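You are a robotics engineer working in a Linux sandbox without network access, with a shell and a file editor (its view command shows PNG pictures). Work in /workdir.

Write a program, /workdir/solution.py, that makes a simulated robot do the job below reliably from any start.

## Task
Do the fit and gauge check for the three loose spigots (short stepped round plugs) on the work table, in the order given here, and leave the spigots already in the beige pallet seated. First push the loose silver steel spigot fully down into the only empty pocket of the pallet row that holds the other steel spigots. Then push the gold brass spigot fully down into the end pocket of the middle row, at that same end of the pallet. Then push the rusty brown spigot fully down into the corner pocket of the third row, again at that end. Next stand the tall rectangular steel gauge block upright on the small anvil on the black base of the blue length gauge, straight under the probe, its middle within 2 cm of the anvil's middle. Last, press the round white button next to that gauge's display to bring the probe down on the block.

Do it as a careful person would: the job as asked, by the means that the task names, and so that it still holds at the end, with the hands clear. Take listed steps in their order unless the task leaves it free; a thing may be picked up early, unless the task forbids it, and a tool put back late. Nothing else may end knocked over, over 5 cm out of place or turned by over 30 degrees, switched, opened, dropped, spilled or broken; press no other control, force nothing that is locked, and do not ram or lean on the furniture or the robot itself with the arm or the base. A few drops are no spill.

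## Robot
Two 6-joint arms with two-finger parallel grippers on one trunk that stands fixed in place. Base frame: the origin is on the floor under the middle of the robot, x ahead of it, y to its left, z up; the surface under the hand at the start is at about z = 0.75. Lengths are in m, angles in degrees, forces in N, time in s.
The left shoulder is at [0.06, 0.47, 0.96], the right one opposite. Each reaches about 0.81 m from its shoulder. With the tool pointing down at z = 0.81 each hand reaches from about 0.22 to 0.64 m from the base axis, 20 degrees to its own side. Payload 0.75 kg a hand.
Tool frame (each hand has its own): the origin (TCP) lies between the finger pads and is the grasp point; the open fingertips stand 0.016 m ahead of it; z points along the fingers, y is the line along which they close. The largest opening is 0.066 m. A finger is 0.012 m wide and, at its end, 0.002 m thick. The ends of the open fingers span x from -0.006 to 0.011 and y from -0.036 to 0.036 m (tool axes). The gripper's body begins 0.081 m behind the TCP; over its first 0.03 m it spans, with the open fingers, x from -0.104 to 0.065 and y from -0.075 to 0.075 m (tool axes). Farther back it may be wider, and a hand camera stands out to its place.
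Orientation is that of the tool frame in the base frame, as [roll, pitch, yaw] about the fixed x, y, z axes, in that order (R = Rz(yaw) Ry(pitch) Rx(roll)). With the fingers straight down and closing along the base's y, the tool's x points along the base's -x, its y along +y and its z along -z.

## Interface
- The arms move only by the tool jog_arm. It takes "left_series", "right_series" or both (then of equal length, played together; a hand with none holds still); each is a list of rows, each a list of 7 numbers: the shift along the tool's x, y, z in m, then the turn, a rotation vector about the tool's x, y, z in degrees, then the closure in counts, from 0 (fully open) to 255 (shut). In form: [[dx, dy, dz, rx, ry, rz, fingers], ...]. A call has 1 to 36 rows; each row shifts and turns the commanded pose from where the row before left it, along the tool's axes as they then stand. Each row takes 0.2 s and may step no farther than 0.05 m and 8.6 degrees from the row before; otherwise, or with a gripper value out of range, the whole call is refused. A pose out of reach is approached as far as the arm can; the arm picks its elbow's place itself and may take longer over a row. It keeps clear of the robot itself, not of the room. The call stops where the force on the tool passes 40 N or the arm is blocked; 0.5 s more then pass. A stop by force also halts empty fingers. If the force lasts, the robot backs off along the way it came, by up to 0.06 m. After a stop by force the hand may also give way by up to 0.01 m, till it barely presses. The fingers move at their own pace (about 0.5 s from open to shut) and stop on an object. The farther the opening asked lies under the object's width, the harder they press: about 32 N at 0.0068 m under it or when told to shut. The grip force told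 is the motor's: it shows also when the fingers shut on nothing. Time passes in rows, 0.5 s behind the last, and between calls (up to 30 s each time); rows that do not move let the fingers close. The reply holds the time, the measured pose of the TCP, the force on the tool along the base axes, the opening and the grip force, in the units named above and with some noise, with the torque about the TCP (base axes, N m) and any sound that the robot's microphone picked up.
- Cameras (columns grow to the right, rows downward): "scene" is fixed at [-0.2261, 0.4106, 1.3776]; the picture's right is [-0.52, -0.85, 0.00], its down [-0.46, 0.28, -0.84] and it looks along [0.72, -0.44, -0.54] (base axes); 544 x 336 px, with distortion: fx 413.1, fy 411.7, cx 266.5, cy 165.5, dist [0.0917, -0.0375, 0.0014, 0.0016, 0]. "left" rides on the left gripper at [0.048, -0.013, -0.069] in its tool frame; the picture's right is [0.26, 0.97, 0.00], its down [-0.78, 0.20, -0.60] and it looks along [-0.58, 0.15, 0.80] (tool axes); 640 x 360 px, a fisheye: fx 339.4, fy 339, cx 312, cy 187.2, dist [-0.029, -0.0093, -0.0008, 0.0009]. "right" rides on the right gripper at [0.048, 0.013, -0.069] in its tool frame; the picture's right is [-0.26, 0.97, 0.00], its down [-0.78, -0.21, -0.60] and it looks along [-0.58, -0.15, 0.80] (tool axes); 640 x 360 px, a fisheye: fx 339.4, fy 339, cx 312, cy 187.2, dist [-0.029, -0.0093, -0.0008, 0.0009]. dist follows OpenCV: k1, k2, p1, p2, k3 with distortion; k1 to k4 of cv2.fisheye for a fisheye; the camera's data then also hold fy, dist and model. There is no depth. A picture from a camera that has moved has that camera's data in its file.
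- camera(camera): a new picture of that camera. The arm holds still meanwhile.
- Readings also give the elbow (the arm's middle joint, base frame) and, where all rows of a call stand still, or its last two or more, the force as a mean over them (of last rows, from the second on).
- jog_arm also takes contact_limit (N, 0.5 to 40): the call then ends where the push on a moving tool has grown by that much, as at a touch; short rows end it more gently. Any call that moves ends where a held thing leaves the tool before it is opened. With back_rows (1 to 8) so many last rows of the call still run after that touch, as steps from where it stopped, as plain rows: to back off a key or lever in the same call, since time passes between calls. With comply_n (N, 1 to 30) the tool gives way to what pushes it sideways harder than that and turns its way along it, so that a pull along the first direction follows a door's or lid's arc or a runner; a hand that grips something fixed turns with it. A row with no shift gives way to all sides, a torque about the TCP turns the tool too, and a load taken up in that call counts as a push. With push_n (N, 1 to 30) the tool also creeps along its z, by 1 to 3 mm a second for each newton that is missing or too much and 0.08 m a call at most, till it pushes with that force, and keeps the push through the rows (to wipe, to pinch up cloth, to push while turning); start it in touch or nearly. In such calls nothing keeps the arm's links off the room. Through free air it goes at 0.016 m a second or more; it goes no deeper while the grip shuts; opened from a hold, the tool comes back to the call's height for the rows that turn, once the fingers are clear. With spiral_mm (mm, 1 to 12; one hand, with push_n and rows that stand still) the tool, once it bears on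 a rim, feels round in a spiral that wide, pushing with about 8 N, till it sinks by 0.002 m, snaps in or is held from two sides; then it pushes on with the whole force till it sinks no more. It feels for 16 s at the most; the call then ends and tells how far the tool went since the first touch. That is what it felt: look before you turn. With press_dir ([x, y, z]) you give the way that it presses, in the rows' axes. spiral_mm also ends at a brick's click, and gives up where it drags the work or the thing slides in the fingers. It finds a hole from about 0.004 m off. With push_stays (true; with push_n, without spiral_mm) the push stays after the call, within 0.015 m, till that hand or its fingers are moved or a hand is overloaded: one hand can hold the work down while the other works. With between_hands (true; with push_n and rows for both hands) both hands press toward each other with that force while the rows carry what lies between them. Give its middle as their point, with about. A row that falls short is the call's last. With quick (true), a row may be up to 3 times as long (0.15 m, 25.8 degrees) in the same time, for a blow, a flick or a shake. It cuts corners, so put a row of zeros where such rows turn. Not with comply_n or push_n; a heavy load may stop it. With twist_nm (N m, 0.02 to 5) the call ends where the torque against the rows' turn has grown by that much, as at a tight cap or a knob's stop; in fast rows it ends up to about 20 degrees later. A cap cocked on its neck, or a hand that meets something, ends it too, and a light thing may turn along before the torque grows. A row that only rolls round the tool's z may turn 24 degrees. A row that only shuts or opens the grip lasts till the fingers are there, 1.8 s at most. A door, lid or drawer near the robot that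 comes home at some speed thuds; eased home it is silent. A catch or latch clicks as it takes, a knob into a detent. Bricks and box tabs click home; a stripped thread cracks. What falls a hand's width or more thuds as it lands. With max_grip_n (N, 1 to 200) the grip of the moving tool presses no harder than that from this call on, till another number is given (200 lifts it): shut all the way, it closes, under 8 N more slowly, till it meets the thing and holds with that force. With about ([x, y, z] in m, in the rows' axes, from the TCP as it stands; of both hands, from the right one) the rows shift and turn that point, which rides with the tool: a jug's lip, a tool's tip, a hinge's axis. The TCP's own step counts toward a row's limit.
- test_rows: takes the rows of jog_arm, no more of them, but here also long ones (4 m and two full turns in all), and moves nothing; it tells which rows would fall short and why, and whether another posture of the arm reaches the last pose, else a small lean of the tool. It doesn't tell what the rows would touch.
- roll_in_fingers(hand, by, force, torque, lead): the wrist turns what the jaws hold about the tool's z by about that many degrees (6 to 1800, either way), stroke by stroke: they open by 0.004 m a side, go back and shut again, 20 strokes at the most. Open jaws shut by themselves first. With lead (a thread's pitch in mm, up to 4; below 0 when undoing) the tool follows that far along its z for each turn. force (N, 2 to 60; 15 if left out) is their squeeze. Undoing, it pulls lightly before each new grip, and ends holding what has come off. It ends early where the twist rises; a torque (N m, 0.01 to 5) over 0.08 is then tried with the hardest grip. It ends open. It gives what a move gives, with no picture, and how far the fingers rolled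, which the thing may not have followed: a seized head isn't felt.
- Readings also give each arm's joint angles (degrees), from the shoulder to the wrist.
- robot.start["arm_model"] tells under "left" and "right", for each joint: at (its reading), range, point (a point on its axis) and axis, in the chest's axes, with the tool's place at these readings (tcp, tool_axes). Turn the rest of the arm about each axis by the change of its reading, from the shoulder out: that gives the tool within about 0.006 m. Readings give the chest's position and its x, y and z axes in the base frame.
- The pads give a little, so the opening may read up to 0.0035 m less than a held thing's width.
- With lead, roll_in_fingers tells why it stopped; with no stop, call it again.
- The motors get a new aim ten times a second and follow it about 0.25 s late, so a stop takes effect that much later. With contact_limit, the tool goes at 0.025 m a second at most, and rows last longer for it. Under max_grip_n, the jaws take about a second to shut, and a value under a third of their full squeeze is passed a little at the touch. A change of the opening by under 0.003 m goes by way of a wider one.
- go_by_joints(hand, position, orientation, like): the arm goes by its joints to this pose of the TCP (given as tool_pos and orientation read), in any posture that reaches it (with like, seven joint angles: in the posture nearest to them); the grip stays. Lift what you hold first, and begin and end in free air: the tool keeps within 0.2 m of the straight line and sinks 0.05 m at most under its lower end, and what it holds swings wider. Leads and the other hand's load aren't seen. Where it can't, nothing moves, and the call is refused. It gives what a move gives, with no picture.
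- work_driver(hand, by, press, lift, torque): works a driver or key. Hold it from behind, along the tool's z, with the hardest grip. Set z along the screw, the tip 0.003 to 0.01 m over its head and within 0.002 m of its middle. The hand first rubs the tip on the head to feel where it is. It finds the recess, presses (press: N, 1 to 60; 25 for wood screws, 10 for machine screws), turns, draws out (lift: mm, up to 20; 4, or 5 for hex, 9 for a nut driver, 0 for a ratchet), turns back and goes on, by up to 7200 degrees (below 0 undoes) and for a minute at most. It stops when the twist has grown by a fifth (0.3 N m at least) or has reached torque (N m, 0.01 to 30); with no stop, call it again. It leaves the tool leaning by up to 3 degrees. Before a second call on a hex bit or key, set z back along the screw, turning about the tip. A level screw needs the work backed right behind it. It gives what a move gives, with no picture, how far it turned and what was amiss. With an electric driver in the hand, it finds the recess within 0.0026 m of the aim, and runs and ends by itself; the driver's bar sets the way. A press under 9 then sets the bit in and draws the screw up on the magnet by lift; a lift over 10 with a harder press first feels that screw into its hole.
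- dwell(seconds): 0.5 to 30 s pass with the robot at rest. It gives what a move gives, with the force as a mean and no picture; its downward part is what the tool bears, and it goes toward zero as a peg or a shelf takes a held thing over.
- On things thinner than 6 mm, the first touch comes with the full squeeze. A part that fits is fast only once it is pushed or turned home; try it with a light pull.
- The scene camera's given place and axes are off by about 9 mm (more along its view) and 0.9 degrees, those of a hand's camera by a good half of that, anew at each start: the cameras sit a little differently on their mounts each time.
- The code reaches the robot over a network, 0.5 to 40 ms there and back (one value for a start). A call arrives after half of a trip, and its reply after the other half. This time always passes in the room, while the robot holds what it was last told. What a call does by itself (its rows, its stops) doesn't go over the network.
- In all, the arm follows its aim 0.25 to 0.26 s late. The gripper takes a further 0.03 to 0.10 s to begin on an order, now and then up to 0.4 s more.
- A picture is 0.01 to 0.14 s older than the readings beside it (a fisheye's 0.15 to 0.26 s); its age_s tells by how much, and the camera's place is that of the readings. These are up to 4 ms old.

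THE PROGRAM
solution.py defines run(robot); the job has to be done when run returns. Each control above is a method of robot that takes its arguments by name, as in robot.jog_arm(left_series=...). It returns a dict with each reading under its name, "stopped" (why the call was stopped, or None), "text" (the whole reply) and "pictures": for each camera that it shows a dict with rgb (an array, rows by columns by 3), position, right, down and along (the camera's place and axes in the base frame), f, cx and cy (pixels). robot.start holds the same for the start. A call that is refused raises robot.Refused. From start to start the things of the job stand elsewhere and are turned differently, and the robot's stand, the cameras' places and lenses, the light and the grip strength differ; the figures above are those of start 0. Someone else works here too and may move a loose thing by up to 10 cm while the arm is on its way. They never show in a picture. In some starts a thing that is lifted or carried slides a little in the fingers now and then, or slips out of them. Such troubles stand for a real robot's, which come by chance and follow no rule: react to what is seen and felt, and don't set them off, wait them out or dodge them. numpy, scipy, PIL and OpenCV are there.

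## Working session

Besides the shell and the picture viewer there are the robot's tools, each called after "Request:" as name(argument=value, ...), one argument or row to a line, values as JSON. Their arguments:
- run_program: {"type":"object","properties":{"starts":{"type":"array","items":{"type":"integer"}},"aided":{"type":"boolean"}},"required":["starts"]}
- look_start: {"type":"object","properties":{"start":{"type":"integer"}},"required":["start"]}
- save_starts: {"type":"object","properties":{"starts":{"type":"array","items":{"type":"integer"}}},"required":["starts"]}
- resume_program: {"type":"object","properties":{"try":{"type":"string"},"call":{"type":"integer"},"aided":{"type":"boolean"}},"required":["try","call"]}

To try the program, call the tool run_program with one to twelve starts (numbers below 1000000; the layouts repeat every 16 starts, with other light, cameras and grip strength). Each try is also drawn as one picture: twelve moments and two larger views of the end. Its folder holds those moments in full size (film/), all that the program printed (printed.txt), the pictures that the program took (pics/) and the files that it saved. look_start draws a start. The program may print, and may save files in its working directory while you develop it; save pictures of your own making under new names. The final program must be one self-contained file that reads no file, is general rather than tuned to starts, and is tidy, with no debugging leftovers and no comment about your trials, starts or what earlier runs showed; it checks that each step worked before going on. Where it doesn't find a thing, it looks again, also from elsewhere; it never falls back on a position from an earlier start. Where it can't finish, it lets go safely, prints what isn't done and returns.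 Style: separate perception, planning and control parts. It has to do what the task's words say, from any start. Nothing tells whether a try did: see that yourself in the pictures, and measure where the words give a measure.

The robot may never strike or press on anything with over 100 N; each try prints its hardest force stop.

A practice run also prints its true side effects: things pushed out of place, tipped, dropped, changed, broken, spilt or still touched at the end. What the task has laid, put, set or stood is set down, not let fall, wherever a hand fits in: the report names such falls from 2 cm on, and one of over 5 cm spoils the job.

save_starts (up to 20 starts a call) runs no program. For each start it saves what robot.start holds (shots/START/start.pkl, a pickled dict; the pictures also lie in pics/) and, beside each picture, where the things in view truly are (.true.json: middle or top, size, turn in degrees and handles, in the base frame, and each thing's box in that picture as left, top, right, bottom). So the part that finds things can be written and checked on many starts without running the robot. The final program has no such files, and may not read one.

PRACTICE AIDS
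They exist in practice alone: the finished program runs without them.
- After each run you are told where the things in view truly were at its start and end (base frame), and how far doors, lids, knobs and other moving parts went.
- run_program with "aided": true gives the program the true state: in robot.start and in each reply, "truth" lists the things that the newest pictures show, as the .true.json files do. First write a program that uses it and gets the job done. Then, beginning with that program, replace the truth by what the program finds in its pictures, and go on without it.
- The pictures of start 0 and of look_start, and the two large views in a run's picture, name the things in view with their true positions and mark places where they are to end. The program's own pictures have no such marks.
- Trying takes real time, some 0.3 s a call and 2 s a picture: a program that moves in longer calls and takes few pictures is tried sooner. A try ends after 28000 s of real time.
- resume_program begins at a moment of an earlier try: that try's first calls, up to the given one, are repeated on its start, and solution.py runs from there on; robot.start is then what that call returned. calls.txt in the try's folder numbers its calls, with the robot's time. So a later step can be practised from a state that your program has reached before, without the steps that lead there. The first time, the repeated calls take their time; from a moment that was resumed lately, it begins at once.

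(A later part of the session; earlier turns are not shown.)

View /workdir/v/a.png

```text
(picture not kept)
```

```bash
cd /workdir; ls . dev runs; cat dev/kin.py | head -40
```

```text
.:
dev
pics
runs
shots
solution.py
start0
tools_show.py
v

dev:
X.pkl
c2.py
cal.py
cam.py
e1.py
e2.py
e3.py
e4.py
explib.py
fr.py
fr2.py
g2.py
g3.py
g4.py
g5.py
geo.py
kin.py
mont.py
trk.py

runs:
002_start0
003_start0
004_start0
005_start1
006_start10
006_start11
007_start7
import numpy as np
from scipy.spatial.transform import Rotation as Rot
D=np.pi/180
def Rz(a): c,s=np.cos(a),np.sin(a); return np.array([[c,-s,0],[s,c,0],[0,0,1.]])
def Ry(a): c,s=np.cos(a),np.sin(a); return np.array([[c,0,s],[0,1.,0],[-s,0,c]])
SH={'left':np.array([0.06,0.47,0.96]),'right':np.array([0.06,-0.47,0.96])}
L1=np.hypot(.06,.3); A0=np.arctan2(.06,.3); L2=.3; L3=.2
LIM=np.array([[-175,175],[-104,70],[2,178],[-175,175],[-105,126],[-175,175]])*D
def fk(h,a):
    R1=Rz(a[0]); R3=R1@Ry(a[1]+a[2]); R=R3@Rz(a[3])@Ry(a[4])@Rz(a[5])
    return SH[h]+R1@Ry(a[1])@[.06,0,.3]+R3[:,2]*L2+R[:,2]*L3, R
def ik(h,p,R):
    w=p-L3*R[:,2]-SH[h]; a1=np.arctan2(w[1],w[0]); r=np.hypot(w[0],w[1]); d=np.hypot(r,w[2])
    c=(d*d-L1*L1-L2*L2)/(2*L1*L2)
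    if abs(c)>1: return None
    b=np.arccos(c); up=np.arctan2(r,w[2])-np.arctan2(L2*np.sin(b),L1+L2*c)
    a2=up-A0; a3=b+A0
    M=(Rz(a1)@Ry(a2+a3)).T@R
    a5=np.arccos(np.clip(M[2,2],-1,1)); a4=np.arctan2(M[1,2],M[0,2]); a6=np.arctan2(M[2,1],-M[2,0])
    if abs(a4)>100*D:
        a5=-a5; a4-=np.sign(a4)*np.pi; a6-=np.sign(a6)*np.pi
    return np.array([a1,a2,a3,a4,a5,a6])
def toolR(az,tilt,roll=0): return Rz(az*D)@Ry(np.pi-tilt*D)@Rz(roll*D)
def pose(r,h): return np.array(r[h+'_tool_pos']), Rot.from_euler('xyz',r[h+'_orientation'],degrees=True).as_matrix()
def joints(r,h):
    q=np.array(r[h+'_joint angles'])[[0,1,3,4,5,6]]*D
    return q*([-1,1,1,-1,1,-1] if h=='left' else 1)
```

```bash
cd /workdir && ls -la . dev runs shots | head -80 && cat dev/kin.py dev/cam.py
```

```text
.:
total 44
drwxr-xr-x  8 agent agent 4096 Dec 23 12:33 .
drwxr-xr-x 22 root  root  4096 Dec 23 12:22 ..
drwxr-xr-x  2 agent agent 4096 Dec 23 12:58 dev
drwxr-xr-x  2 agent agent 4096 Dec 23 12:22 pics
drwxr-xr-x  9 agent agent 4096 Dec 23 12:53 runs
drwxr-xr-x 18 agent agent 4096 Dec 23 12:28 shots
-rw-r--r--  1 agent agent 4129 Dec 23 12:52 solution.py
drwxr-xr-x  3 agent agent 4096 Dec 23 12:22 start0
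-rw-r--r--  1 agent agent  612 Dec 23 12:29 tools_show.py
drwxr-xr-x  2 agent agent 4096 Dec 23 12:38 v

dev:
total 84
drwxr-xr-x 2 agent agent 4096 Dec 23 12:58 .
drwxr-xr-x 8 agent agent 4096 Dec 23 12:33 ..
-rw-r--r-- 1 agent agent  863 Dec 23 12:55 X.pkl
-rw-r--r-- 1 agent agent  777 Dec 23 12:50 c2.py
-rw-r--r-- 1 agent agent 2420 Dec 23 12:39 cal.py
-rw-r--r-- 1 agent agent 2027 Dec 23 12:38 cam.py
-rw-r--r-- 1 agent agent 1136 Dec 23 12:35 e1.py
-rw-r--r-- 1 agent agent 2035 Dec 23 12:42 e2.py
-rw-r--r-- 1 agent agent 1952 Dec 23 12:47 e3.py
-rw-r--r-- 1 agent agent  428 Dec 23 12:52 e4.py
-rw-r--r-- 1 agent agent 2265 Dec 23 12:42 explib.py
-rw-r--r-- 1 agent agent  898 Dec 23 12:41 fr.py
-rw-r--r-- 1 agent agent  634 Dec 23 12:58 fr2.py
-rw-r--r-- 1 agent agent 1138 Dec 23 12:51 g2.py
-rw-r--r-- 1 agent agent  792 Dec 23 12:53 g3.py
-rw-r--r-- 1 agent agent 1623 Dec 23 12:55 g4.py
-rw-r--r-- 1 agent agent  369 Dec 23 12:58 g5.py
-rw-r--r-- 1 agent agent 1980 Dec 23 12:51 geo.py
-rw-r--r-- 1 agent agent 1436 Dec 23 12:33 kin.py
-rw-r--r-- 1 agent agent  710 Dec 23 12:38 mont.py
-rw-r--r-- 1 agent agent 4094 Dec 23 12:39 trk.py

runs:
total 36
drwxr-xr-x 9 agent agent 4096 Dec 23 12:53 .
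drwxr-xr-x 8 agent agent 4096 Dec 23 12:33 ..
drwxr-xr-x 4 agent agent 4096 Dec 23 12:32 002_start0
drwxr-xr-x 4 agent agent 4096 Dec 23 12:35 003_start0
drwxr-xr-x 4 agent agent 4096 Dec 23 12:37 004_start0
drwxr-xr-x 4 agent agent 4096 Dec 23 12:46 005_start1
drwxr-xr-x 4 agent agent 4096 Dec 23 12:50 006_start10
drwxr-xr-x 4 agent agent 4096 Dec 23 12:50 006_start11
drwxr-xr-x 4 agent agent 4096 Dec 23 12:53 007_start7

shots:
total 72
drwxr-xr-x 18 agent agent 4096 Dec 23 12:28 .
drwxr-xr-x  8 agent agent 4096 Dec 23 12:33 ..
drwxr-xr-x  3 agent agent 4096 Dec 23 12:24 0
drwxr-xr-x  3 agent agent 4096 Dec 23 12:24 1
drwxr-xr-x  3 agent agent 4096 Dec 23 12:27 10
drwxr-xr-x  3 agent agent 4096 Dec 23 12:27 11
drwxr-xr-x  3 agent agent 4096 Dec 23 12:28 12
drwxr-xr-x  3 agent agent 4096 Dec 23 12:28 13
drwxr-xr-x  3 agent agent 4096 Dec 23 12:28 14
drwxr-xr-x  3 agent agent 4096 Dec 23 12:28 15
drwxr-xr-x  3 agent agent 4096 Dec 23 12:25 2
drwxr-xr-x  3 agent agent 4096 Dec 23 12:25 3
drwxr-xr-x  3 agent agent 4096 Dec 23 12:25 4
drwxr-xr-x  3 agent agent 4096 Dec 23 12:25 5
drwxr-xr-x  3 agent agent 4096 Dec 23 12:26 6
drwxr-xr-x  3 agent agent 4096 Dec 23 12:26 7
drwxr-xr-x  3 agent agent 4096 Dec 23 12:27 8
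drwxr-xr-x  3 agent agent 4096 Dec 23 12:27 9
import numpy as np
from scipy.spatial.transform import Rotation as Rot
D=np.pi/180
def Rz(a): c,s=np.cos(a),np.sin(a); return np.array([[c,-s,0],[s,c,0],[0,0,1.]])
def Ry(a): c,s=np.cos(a),np.sin(a); return np.array([[c,0,s],[0,1.,0],[-s,0,c]])
SH={'left':np.array([0.06,0.47,0.96]),'right':np.array([0.06,-0.47,0.96])}
L1=np.hypot(.06,.3); A0=np.arctan2(.06,.3); L2=.3; L3=.2
LIM=np.array([[-175,175],[-104,70],[2,178],[-175,175],[-105,126],[-175,175]])*D
def fk(h,a):
    R1=Rz(a[0]); R3=R1@Ry(a[1]+a[2]); R=R3@Rz(a[3])@Ry(a[4])@Rz(a[5])
    return SH[h]+R1@Ry(a[1])@[.06,0,.3]+R3[:,2]*L2+R[:,2]*L3, R
def ik(h,p,R):
    w=p-L3*R[:,2]-SH[h]; a1=np.arctan2(w[1],w[0]); r=np.hypot(w[0],w[1]); d=np.hypot(r,w[2])
    c=(d*d-L1*L1-L2*L2)/(2*L1*L2)
    if abs(c)>1: return None
    b=np.arccos(c); up=np.arctan2(r,w[2])-np.arctan2(L2*np.sin(b),L1+L2*c)
    a2=up-A0; a3=b+A0
    M=(Rz(a1)@Ry(a2+a3)).T@R
    a5=np.arccos(np.clip(M[2,2],-1,1)); a4=np.arctan2(M[1,2],M[0,2]); a6=np.arctan2(M[2,1],-M[2,0])
    if abs(a4)>100*D:
        a5=-a5; a4-=np.sign(a4)*np.pi; a6-=np.sign(a6)*np.pi
    return np.array([a1,a2,a3,a4,a5,a6])
def toolR(az,tilt,roll=0): return Rz(az*D)@Ry(np.pi-tilt*D)@Rz(roll*D)
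def pose(r,h): return np.array(r[h+'_tool_pos']), Rot.from_euler('xyz',r[h+'_orientation'],degrees=True).as_matrix()
def joints(r,h):
    q=np.array(r[h+'_joint angles'])[[0,1,3,4,5,6]]*D
    return q*([-1,1,1,-1,1,-1] if h=='left' else 1)
import numpy as np, cv2
from scipy.spatial.transform import Rotation as Rot
class Cam:
    def __init__(s,pic):
        s.rgb=pic['rgb']; s.p=np.array(pic['position'],float)
        M=np.array([pic['right'],pic['down'],pic['along']],float).T
        u,_,vt=np.linalg.svd(M); s.R=u@vt
        s.f=np.array([pic['f'],pic.get('fy',pic['f'])]); s.c=np.array([pic['cx'],pic['cy']]); s.k=np.array(pic['dist'],float); s.fish=pic['model']=='fisheye'
    def pix(s,X):
        X=np.asarray(X,float)
        if s.fish:
            r=np.hypot(X[...,0],X[...,1])+1e-12; t=np.arctan2(r,X[...,2]); t2=t*t; k=s.k
            td=t*(1+t2*(k[0]+t2*(k[1]+t2*(k[2]+t2*k[3]))))
            return X[...,:2]*(td/r)[...,None]*s.f+s.c
        z=np.maximum(X[...,2],1e-6); x=X[...,0]/z; y=X[...,1]/z; r2=np.minimum(x*x+y*y,1.5); k=s.k
        g=1+r2*(k[0]+r2*(k[1]+r2*k[4]))
        return np.stack([x*g+2*k[2]*x*y+k[3]*(r2+2*x*x),y*g+k[2]*(r2+2*y*y)+2*k[3]*x*y],-1)*s.f+s.c
    def proj(s,P,R=None,p=None):
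        R=s.R if R is None else R; p=s.p if p is None else p
        return s.pix((np.asarray(P,float)-p)@R)
    def ray(s,uv):
        uv=np.asarray(uv,float); m=(uv-s.c)/s.f
        if s.fish:
            td=np.linalg.norm(m,axis=-1)+1e-12; t=td.copy(); k=s.k
            for _ in range(8):
                t2=t*t; t=td/(1+t2*(k[0]+t2*(k[1]+t2*(k[2]+t2*k[3]))))
            return np.concatenate([m*(np.sin(t)/td)[...,None],np.cos(t)[...,None]],-1)
        X=np.concatenate([m,np.ones(m.shape[:-1]+(1,))],-1)
        for _ in range(8): X[...,:2]+=(uv-s.pix(X))/s.f
        return X/np.linalg.norm(X,axis=-1,keepdims=True)
    def hit(s,uv,z):
        d=s.ray(uv)@s.R.T; return s.p+d*((z-s.p[2])/d[...,2])[...,None]
    def top(s,x0,y0,nx,ny,res,z,yaw=0):
        j,i=np.meshgrid(np.arange(ny),np.arange(nx))
        a=(i-nx/2)*-res; b=(j-ny/2)*-res; c,sn=np.cos(yaw),np.sin(yaw)
        P=np.stack([x0+c*a-sn*b,y0+sn*a+c*b,0*a+z],-1)
        uv=s.proj(P).astype(np.float32)
        return cv2.remap(s.rgb,uv[...,0],uv[...,1],cv2.INTER_CUBIC)
```

```bash
cd /workdir && cat dev/trk.py dev/cal.py dev/geo.py dev/mont.py dev/explib.py
```

```text
from cam import *
from kin import *
def rrect(cu,cv,hu,hv,r,step):
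    P=[];N=[]
    for k,(a,b) in enumerate([(1,0),(0,1),(-1,0),(0,-1)]):
        n=np.array([a,b]); t=np.array([-b,a]); hn,ht=(hu,hv) if a else (hv,hu)
        m=max(2,int(2*(ht-r)/step))
        for s in (np.arange(m)+.5)/m*2-1: P.append(n*hn+t*s*(ht-r)); N.append(n)
        if r>0.002:
            d=(n+t)/2**.5; P.append(n*(hn-r)+t*(ht-r)+d*r); N.append(d)
    return np.array(P)+[cu,cv],np.array(N,float)
def pallet_model():
    P=[];N=[];G=[]
    for i,u in enumerate([-.1,-.032,.062]):
        for j in range(5):
            v=(j-2)*.072; p,n=rrect(u,v,.023,.023,.006,.005)
            if i==2:
                k=~((n[:,0]>.9)&(abs(p[:,1]-v)<.015)); p,n=p[k],n[k]
            P.append(p);N.append(n);G+= [i*5+j]*len(p)
    p,n=rrect(0,0,.145,.195,.003,.008); k=~((n[:,0]>.9)&(abs((p[:,1]+.036)%.072-.036)<.017)&(abs(p[:,1])<.17))
    P.append(p[k]);N.append(-n[k]);G+=[15]*k.sum()
    P=np.vstack(P);N=np.vstack(N)
    return np.c_[P,np.zeros(len(P))],np.c_[N,np.zeros(len(P))],np.array(G)
PM=pallet_model()
def samp(img,uv):
    sh=uv.shape[:-1]; u=uv.reshape(-1,sh[-1],2).astype(np.float32)
    return cv2.remap(img,u[...,0],u[...,1],cv2.INTER_LINEAR,borderMode=cv2.BORDER_REPLICATE).reshape(sh+img.shape[2:])
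def fit(c,R,p,model=PM,widths=(24,16,10,6,4,3,2.5,2.5),ret=False):
    P,N,G=model; T=np.cross([0,0,1.],N)
    g=cv2.GaussianBlur(c.rgb.astype(np.float32).mean(2),(0,0),0.7); H,W=g.shape
    R0,p0=R,p
    for w in widths:
        uv=c.proj(P,R,p); t=c.proj(P+1e-4*T,R,p)-uv; n=np.c_[-t[:,1],t[:,0]]; n/=np.linalg.norm(n,axis=1)[:,None]
        dn=c.proj(P+1e-4*N,R,p)-uv; n*=np.sign((n*dn).sum(1))[:,None]
        ok=(uv[:,0]>3)&(uv[:,0]<W-4)&(uv[:,1]>3)&(uv[:,1]<H-4)&(((P-p)@R)[:,2]>0.02)
        s=np.arange(-w-3,w+3.01,.5); pr=samp(g,uv[:,None]+s[None,:,None]*n[:,None])
        top=np.percentile(pr[ok],75)
        gr=pr[:,8:-4]-pr[:,4:-8]; ss=s[6:-6]; hi=pr[:,12:]; lo=pr[:,:-12]
        valid=(hi>.75*top)&((lo>.27*top)|(G[:,None]==15))
        sc=np.minimum(gr,.15*top+.2*gr)*valid*np.exp(-.5*(ss/w)**2)
        k=np.clip(sc.argmax(1),1,len(ss)-2); I=np.arange(len(k))
        a,b,d=gr[I,k-1],gr[I,k],gr[I,k+1]; off=ss[k]+.5*np.clip(.5*(a-d)/np.minimum(a-2*b+d,-1e-3),-1,1)
        ok&=(sc[I,k]>.03*top)
        tgt=(uv*n).sum(1)+off
        for it in range(4):
            X=(P-p)@R; u0=c.pix(X); e=tgt-(u0*n).sum(1)
            Jx=np.stack([((c.pix(X+1e-5*v)-u0)*n).sum(1)/1e-5 for v in np.eye(3)],1)
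            J=np.c_[-Jx,np.cross(Jx,X)]
            sg=max(.35,w/5); wt=ok/(1+(e/sg)**2)**2/sg**2
            pri=np.r_[[1/.02**2]*3,[1/.08**2]*3]; x0=np.r_[R.T@(p0-p),Rot.from_matrix(R.T@R0).as_rotvec()]
            A=J.T@(J*wt[:,None])+np.diag(pri); dx=np.linalg.solve(A,J.T@(wt*e)+pri*x0)
            p=p+R@dx[:3]; R=R@Rot.from_rotvec(dx[3:]).as_matrix()
    inl=ok&(abs(e)<1)
    return R,p,dict(n=inl.sum(),of=ok.sum(),rms=np.sqrt((e[inl]**2).mean()),cov=np.linalg.inv(A),e=e,ok=ok,uv=uv)
def draw(c,R,p,info,S=2):
    im=cv2.resize(c.rgb[:,:,::-1],None,fx=S,fy=S,interpolation=cv2.INTER_CUBIC)
    for (u,v),o,e in zip(c.proj(PM[0],R,p),info['ok'],info['e']):
        if abs(u)<2000 and abs(v)<2000: cv2.circle(im,(int(round((u+.5)*S-.5)),int(round((v+.5)*S-.5))),1,(0,255,0) if o and abs(e)<1 else (0,0,255) if o else (255,0,0),-1)
    return im
if __name__=='__main__':
    from mont import *
    L=pickle.load(open('../runs/004_start0/log.pkl','rb'))
    P=[l for l in L if 'pic' in l]
    Rp=Rz(-1*D); pp=np.array([.43,.426,.78]); ims=[]
    for i in range(22):
        c=Cam(P[i]['pic']); R,p,info=fit(c,Rp.T@c.R,Rp.T@(c.p-pp))
        Rt=Rp@R; pt=Rp@p+pp; tp,tR=pose(P[i]['r'],'left'); dR=Rt@c.R.T
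        a=joints(P[i]['r'],'left')
        print(i,info['n'],info['of'],round(info['rms'],2),'cam',np.round((pt-c.p)*1e3,1),'rot',np.round(Rz(a[0]).T@Rot.from_matrix(dR).as_rotvec()/D,2),'tcp',np.round(Rz(a[0]).T@(pt+dR@(tp-c.p)-tp)*1e3,1),np.round(a/D), np.round(np.sqrt(np.diag(info['cov']))[:3]*1e3,2))
        ims.append(draw(c,R,p,info))
    montage([ims[1],ims[4]],1,'../v/a.png')
from trk import *
import pickle
from scipy.optimize import least_squares
def mount(h):
    s=1 if h=='right' else -1
    return s
def obs(path,h,pp,yaw):
    L=pickle.load(open(path,'rb')); P=[l for l in L if 'pic' in l and l['hand']==h]
    Rp=Rz(yaw*D); O=[]
    for i,l in enumerate(P):
        c=Cam(l['pic'])
        try: R,p,info=fit(c,Rp.T@c.R,Rp.T@(c.p-pp))
        except Exception as e: continue
        if info['n']<50 or info['n']<.75*info['of']: continue
        tp,tR=pose(l['r'],h)
        O.append(dict(i=i,c=c,R=R,p=p,cov=info['cov'],tp=tp,tR=tR,a=ik(h,tp,tR),n=info['n']))
    return O
def grav(h,a):
    out=[]
    def U(a):
        R1=Rz(a[0]); e=R1@Ry(a[1])@[.06,0,.3]; R3=R1@Ry(a[1]+a[2]); R=R3@Rz(a[3])@Ry(a[4])@Rz(a[5]); w=e+R3[:,2]*.3
        return 9.81*(0.8*e[2]*.65+0.75*(e+R3[:,2]*.15)[2]+0.75*(w+R@[-.01,0,.085])[2])
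    return np.array([-(U(a+1e-5*v)-U(a))/1e-5 for v in np.eye(6)])
def solve(O,h,pp,yaw,flex=False,extra=False,free=True):
    def pred(x,o):
        a=o['a']+x[:6]+(x[16:22]*grav(h,o['a']) if flex else 0)
        p,R=fk(h,a); 
        cp=o['tR'].T@(o['c'].p-o['tp']); cR=o['tR'].T@o['c'].R
        P=p+R@(cp+x[6:9]); RR=R@Rot.from_rotvec(x[9:12]).as_matrix()@cR
        Rp=Rz(yaw*D+x[12]); return Rp.T@RR, Rp.T@(P-pp-x[13:16])
    sig=np.r_[[.04]*6,[.005]*3,[.03]*3,.005,[.0005]*3 if not free else [.01]*3,[.01]*6]
    def res(x,raw=False):
        out=[]
        for o in O:
            R,p=pred(x,o); e=np.r_[o['R'].T@(p-o['p']),Rot.from_matrix(o['R'].T@R).as_rotvec()]
            C=o['cov']+np.diag([.0002**2]*3+[.001**2]*3)
            out.append(e if raw else np.linalg.solve(np.linalg.cholesky(C),e))
        return np.array(out) if raw else np.r_[np.concatenate(out),x/sig]
    s=least_squares(res,np.zeros(22),x_scale=sig); x=s.x; e=res(x,True); sd=np.sqrt(np.diag(np.linalg.inv(s.jac.T@s.jac)))
    print('n',len(O),'cost',round(s.cost,1),'dq',np.round(x[:6]/D,2),'+-',np.round(sd[:6]/D,2),'\n  mount',np.round(x[6:9]*1e3,1),np.round(x[9:12]/D,2),'pal',np.round(x[12]/D,2),np.round(x[13:16]*1e3,1),'flex',np.round(x[16:]/D,2),'rms',np.round(np.sqrt((e**2).mean(0))*np.r_[[1e3]*3,[1/D]*3],2))
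    return x,e
if __name__=='__main__':
    pp=np.array([.43,.426,.78]); O=obs('../runs/004_start0/log.pkl','left',pp,-1)
    solve(O,'left',pp,-1); solve(O,'left',pp,-1,free=False); x,e=solve(O,'left',pp,-1,True,free=False); print(np.round(e*np.r_[[1e3]*3,[1/D]*3],2))
from cal import *
from mont import *
X=pickle.load(open('X.pkl','rb'))
def views(path,h,x):
    L=pickle.load(open(path,'rb')); V=[]
    for l in L:
        if 'pic' in l and l['hand']==h:
            c=Cam(l['pic']); tp,tR=pose(l['r'],h); a=ik(h,tp,tR)
            if a is None: a=joints(l['r'],h)
            p,R=fk(h,a+x[:6]); cp=tR.T@(c.p-tp); cR=tR.T@c.R
            c.p=p+R@(cp+x[6:9]); c.R=R@Rot.from_rotvec(x[9:12]).as_matrix()@cR; c.tool=(p,R); c.r=l['r']; V.append(c)
    return V
def box(lo,hi):
    E=[]
    for ax in range(3):
        o=[k for k in range(3) if k!=ax]
        for a in (lo,hi):
            for b in (lo,hi):
                P=np.zeros((20,3)); P[:,ax]=np.linspace(lo[ax],hi[ax],20); P[:,o[0]]=a[o[0]]; P[:,o[1]]=b[o[1]]; E.append(P)
    return E
def circ(c,r): t=np.linspace(0,2*np.pi,40); return [np.array(c)+r*np.c_[np.cos(t),np.sin(t),0*t]]
def over(c,E,org,S=1.5,R=np.eye(3),col=(0,0,255)):
    im=cv2.resize(np.clip((c.rgb[:,:,::-1]/255.)**.7*255,0,255).astype(np.uint8),None,fx=S,fy=S,interpolation=cv2.INTER_CUBIC)
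    for P in E:
        W=P@R.T+org
        if (((W-c.p)@c.R)[:,2]<.01).any(): continue
        uv=(c.proj(W)+.5)*S-.5; cv2.polylines(im,[np.round(uv*16).astype(np.int32)],False,col,1,cv2.LINE_AA,4)
    return im
def tri(obs):
    A=np.zeros((3,3)); b=np.zeros(3)
    for c,uv in obs:
        d=c.R@c.ray(np.array(uv,float)); M=np.eye(3)-np.outer(d,d); A+=M; b+=M@c.p
    P=np.linalg.solve(A,b); return P,[np.round(c.proj(P)-uv,1) for c,uv in obs]
if __name__=='__main__':
    path='../runs/006_start10/log.pkl'; V=views(path,'right',X[path]); org=np.array([.65,-.285,0])
    E=circ([0,0,.785],.016)+circ([-.094,-.035,.781],.01)+box([-.06,-.055,.75],[.12,.055,.785])+box([-.12,-.055,.75],[-.065,.055,.775])+box([-.02,-.02,.98],[.02,.02,1.11])+box([-.002,-.002,.945],[.002,.002,.98])+circ([.09,0,.785],.014)+circ([.09,0,1.1],.014)
    ids=[12,13,14,15,16,22]
    montage([over(V[i],E,org) for i in ids],2,'../v/a.png',labels=ids)
import cv2,numpy as np,sys,glob,pickle
def montage(ims,cols,path,scale=1.0,labels=None):
    out=[]
    for i,im in enumerate(ims):
        im=np.ascontiguousarray(im)
        if scale!=1: im=cv2.resize(im,None,fx=scale,fy=scale,interpolation=cv2.INTER_AREA if scale<1 else cv2.INTER_CUBIC)
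        else: im=im.copy()
        cv2.putText(im,str(labels[i] if labels else i),(5,20),0,0.6,(0,0,255),2); out.append(im)
    H=max(o.shape[0] for o in out); W=max(o.shape[1] for o in out)
    out=[cv2.copyMakeBorder(o,0,H-o.shape[0],0,W-o.shape[1],0) for o in out]
    while len(out)%cols: out.append(np.zeros_like(out[0]))
    cv2.imwrite(path,np.vstack([np.hstack(out[i:i+cols]) for i in range(0,len(out),cols)]))
import pickle
class Ex:
    def __init__(s,robot):
        s.robot=robot; s.r=robot.start; s.log=[]
        s.cmd={h:(pose(s.r,h)[0],toolR(0,0)) for h in SH}; s.grip={h:0 for h in SH}
        s.rec('start',None)
    def rec(s,tag,h,**k):
        r={a:b for a,b in s.r.items() if a not in('text',)}
        s.log.append(dict(tag=tag,hand=h,cmd=dict(s.cmd),r=r,**k))
    def rows(s,h,p,R,step=0.035,turn=7,hold=1):
        p0,R0=s.cmd[h]; rv=Rot.from_matrix(R0.T@R).as_rotvec()
        n=max(1,int(np.ceil(max(np.linalg.norm(p-p0)/step,np.linalg.norm(rv)/D/turn))))
        out=[]
        for i in range(n):
            Ri=R0@Rot.from_rotvec(rv*i/n).as_matrix()
            out.append([*map(float,Ri.T@(p-p0)/n),*map(float,rv/n/D),s.grip[h]])
        return out+[[0,0,0,0,0,0,s.grip[h]]]*hold
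    def move(s,h,p,R,tag='move',step=0.035,hold=2,**kw):
        p=np.array(p,float); rows=s.rows(h,p,R,step,hold=hold)
        for i in range(0,len(rows),36):
            s.r=s.robot.jog_arm(**{h+'_series':rows[i:i+36]},**kw)
        s.cmd[h]=(p,R); s.rec(tag,h)
        if s.r['stopped']: print(tag,'STOPPED',s.r['stopped'])
        return s.r
    def setgrip(s,h,g,**kw):
        s.grip[h]=g; s.r=s.robot.jog_arm(**{h+'_series':[[0,0,0,0,0,0,g]]*3},**kw); s.rec('grip',h); return s.r
    def pic(s,c,tag='pic'):
        r=s.robot.camera(camera=c); s.rec(tag,c,pic=r['pictures'][c],truth=r.get('truth')); return r['pictures'][c]
    def save(s): pickle.dump(s.log,open('log.pkl','wb'))
def jmove(x,h,a,tag='j',hold=2,**kw):
    p0,R0=x.cmd[h]; a0=ik(h,p0,R0); n=1
    while True:
        Q=[fk(h,a0+(a-a0)*i/n) for i in range(n+1)]
        rows=[[*map(float,Q[i][1].T@(Q[i+1][0]-Q[i][0])),*map(float,Rot.from_matrix(Q[i][1].T@Q[i+1][1]).as_rotvec()/D),x.grip[h]] for i in range(n)]
        if all(np.linalg.norm(r[:3])<.035 and np.linalg.norm(r[3:6])<8 for r in rows): break
        n+=1
    rows+=[[0,0,0,0,0,0,x.grip[h]]]*hold
    for i in range(0,len(rows),36):
        x.r=x.robot.jog_arm(**{h+'_series':rows[i:i+36]},**kw)
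        for k in x.r:
            if 'reach' in k: print(tag,k,x.r[k])
    x.cmd[h]=Q[-1]; x.rec(tag,h)
    if x.r['stopped']: print(tag,'STOPPED',x.r['stopped'])
    return x.r
def radial(h,p): return np.arctan2(p[1]-SH[h][1],p[0]-SH[h][0])/D
```

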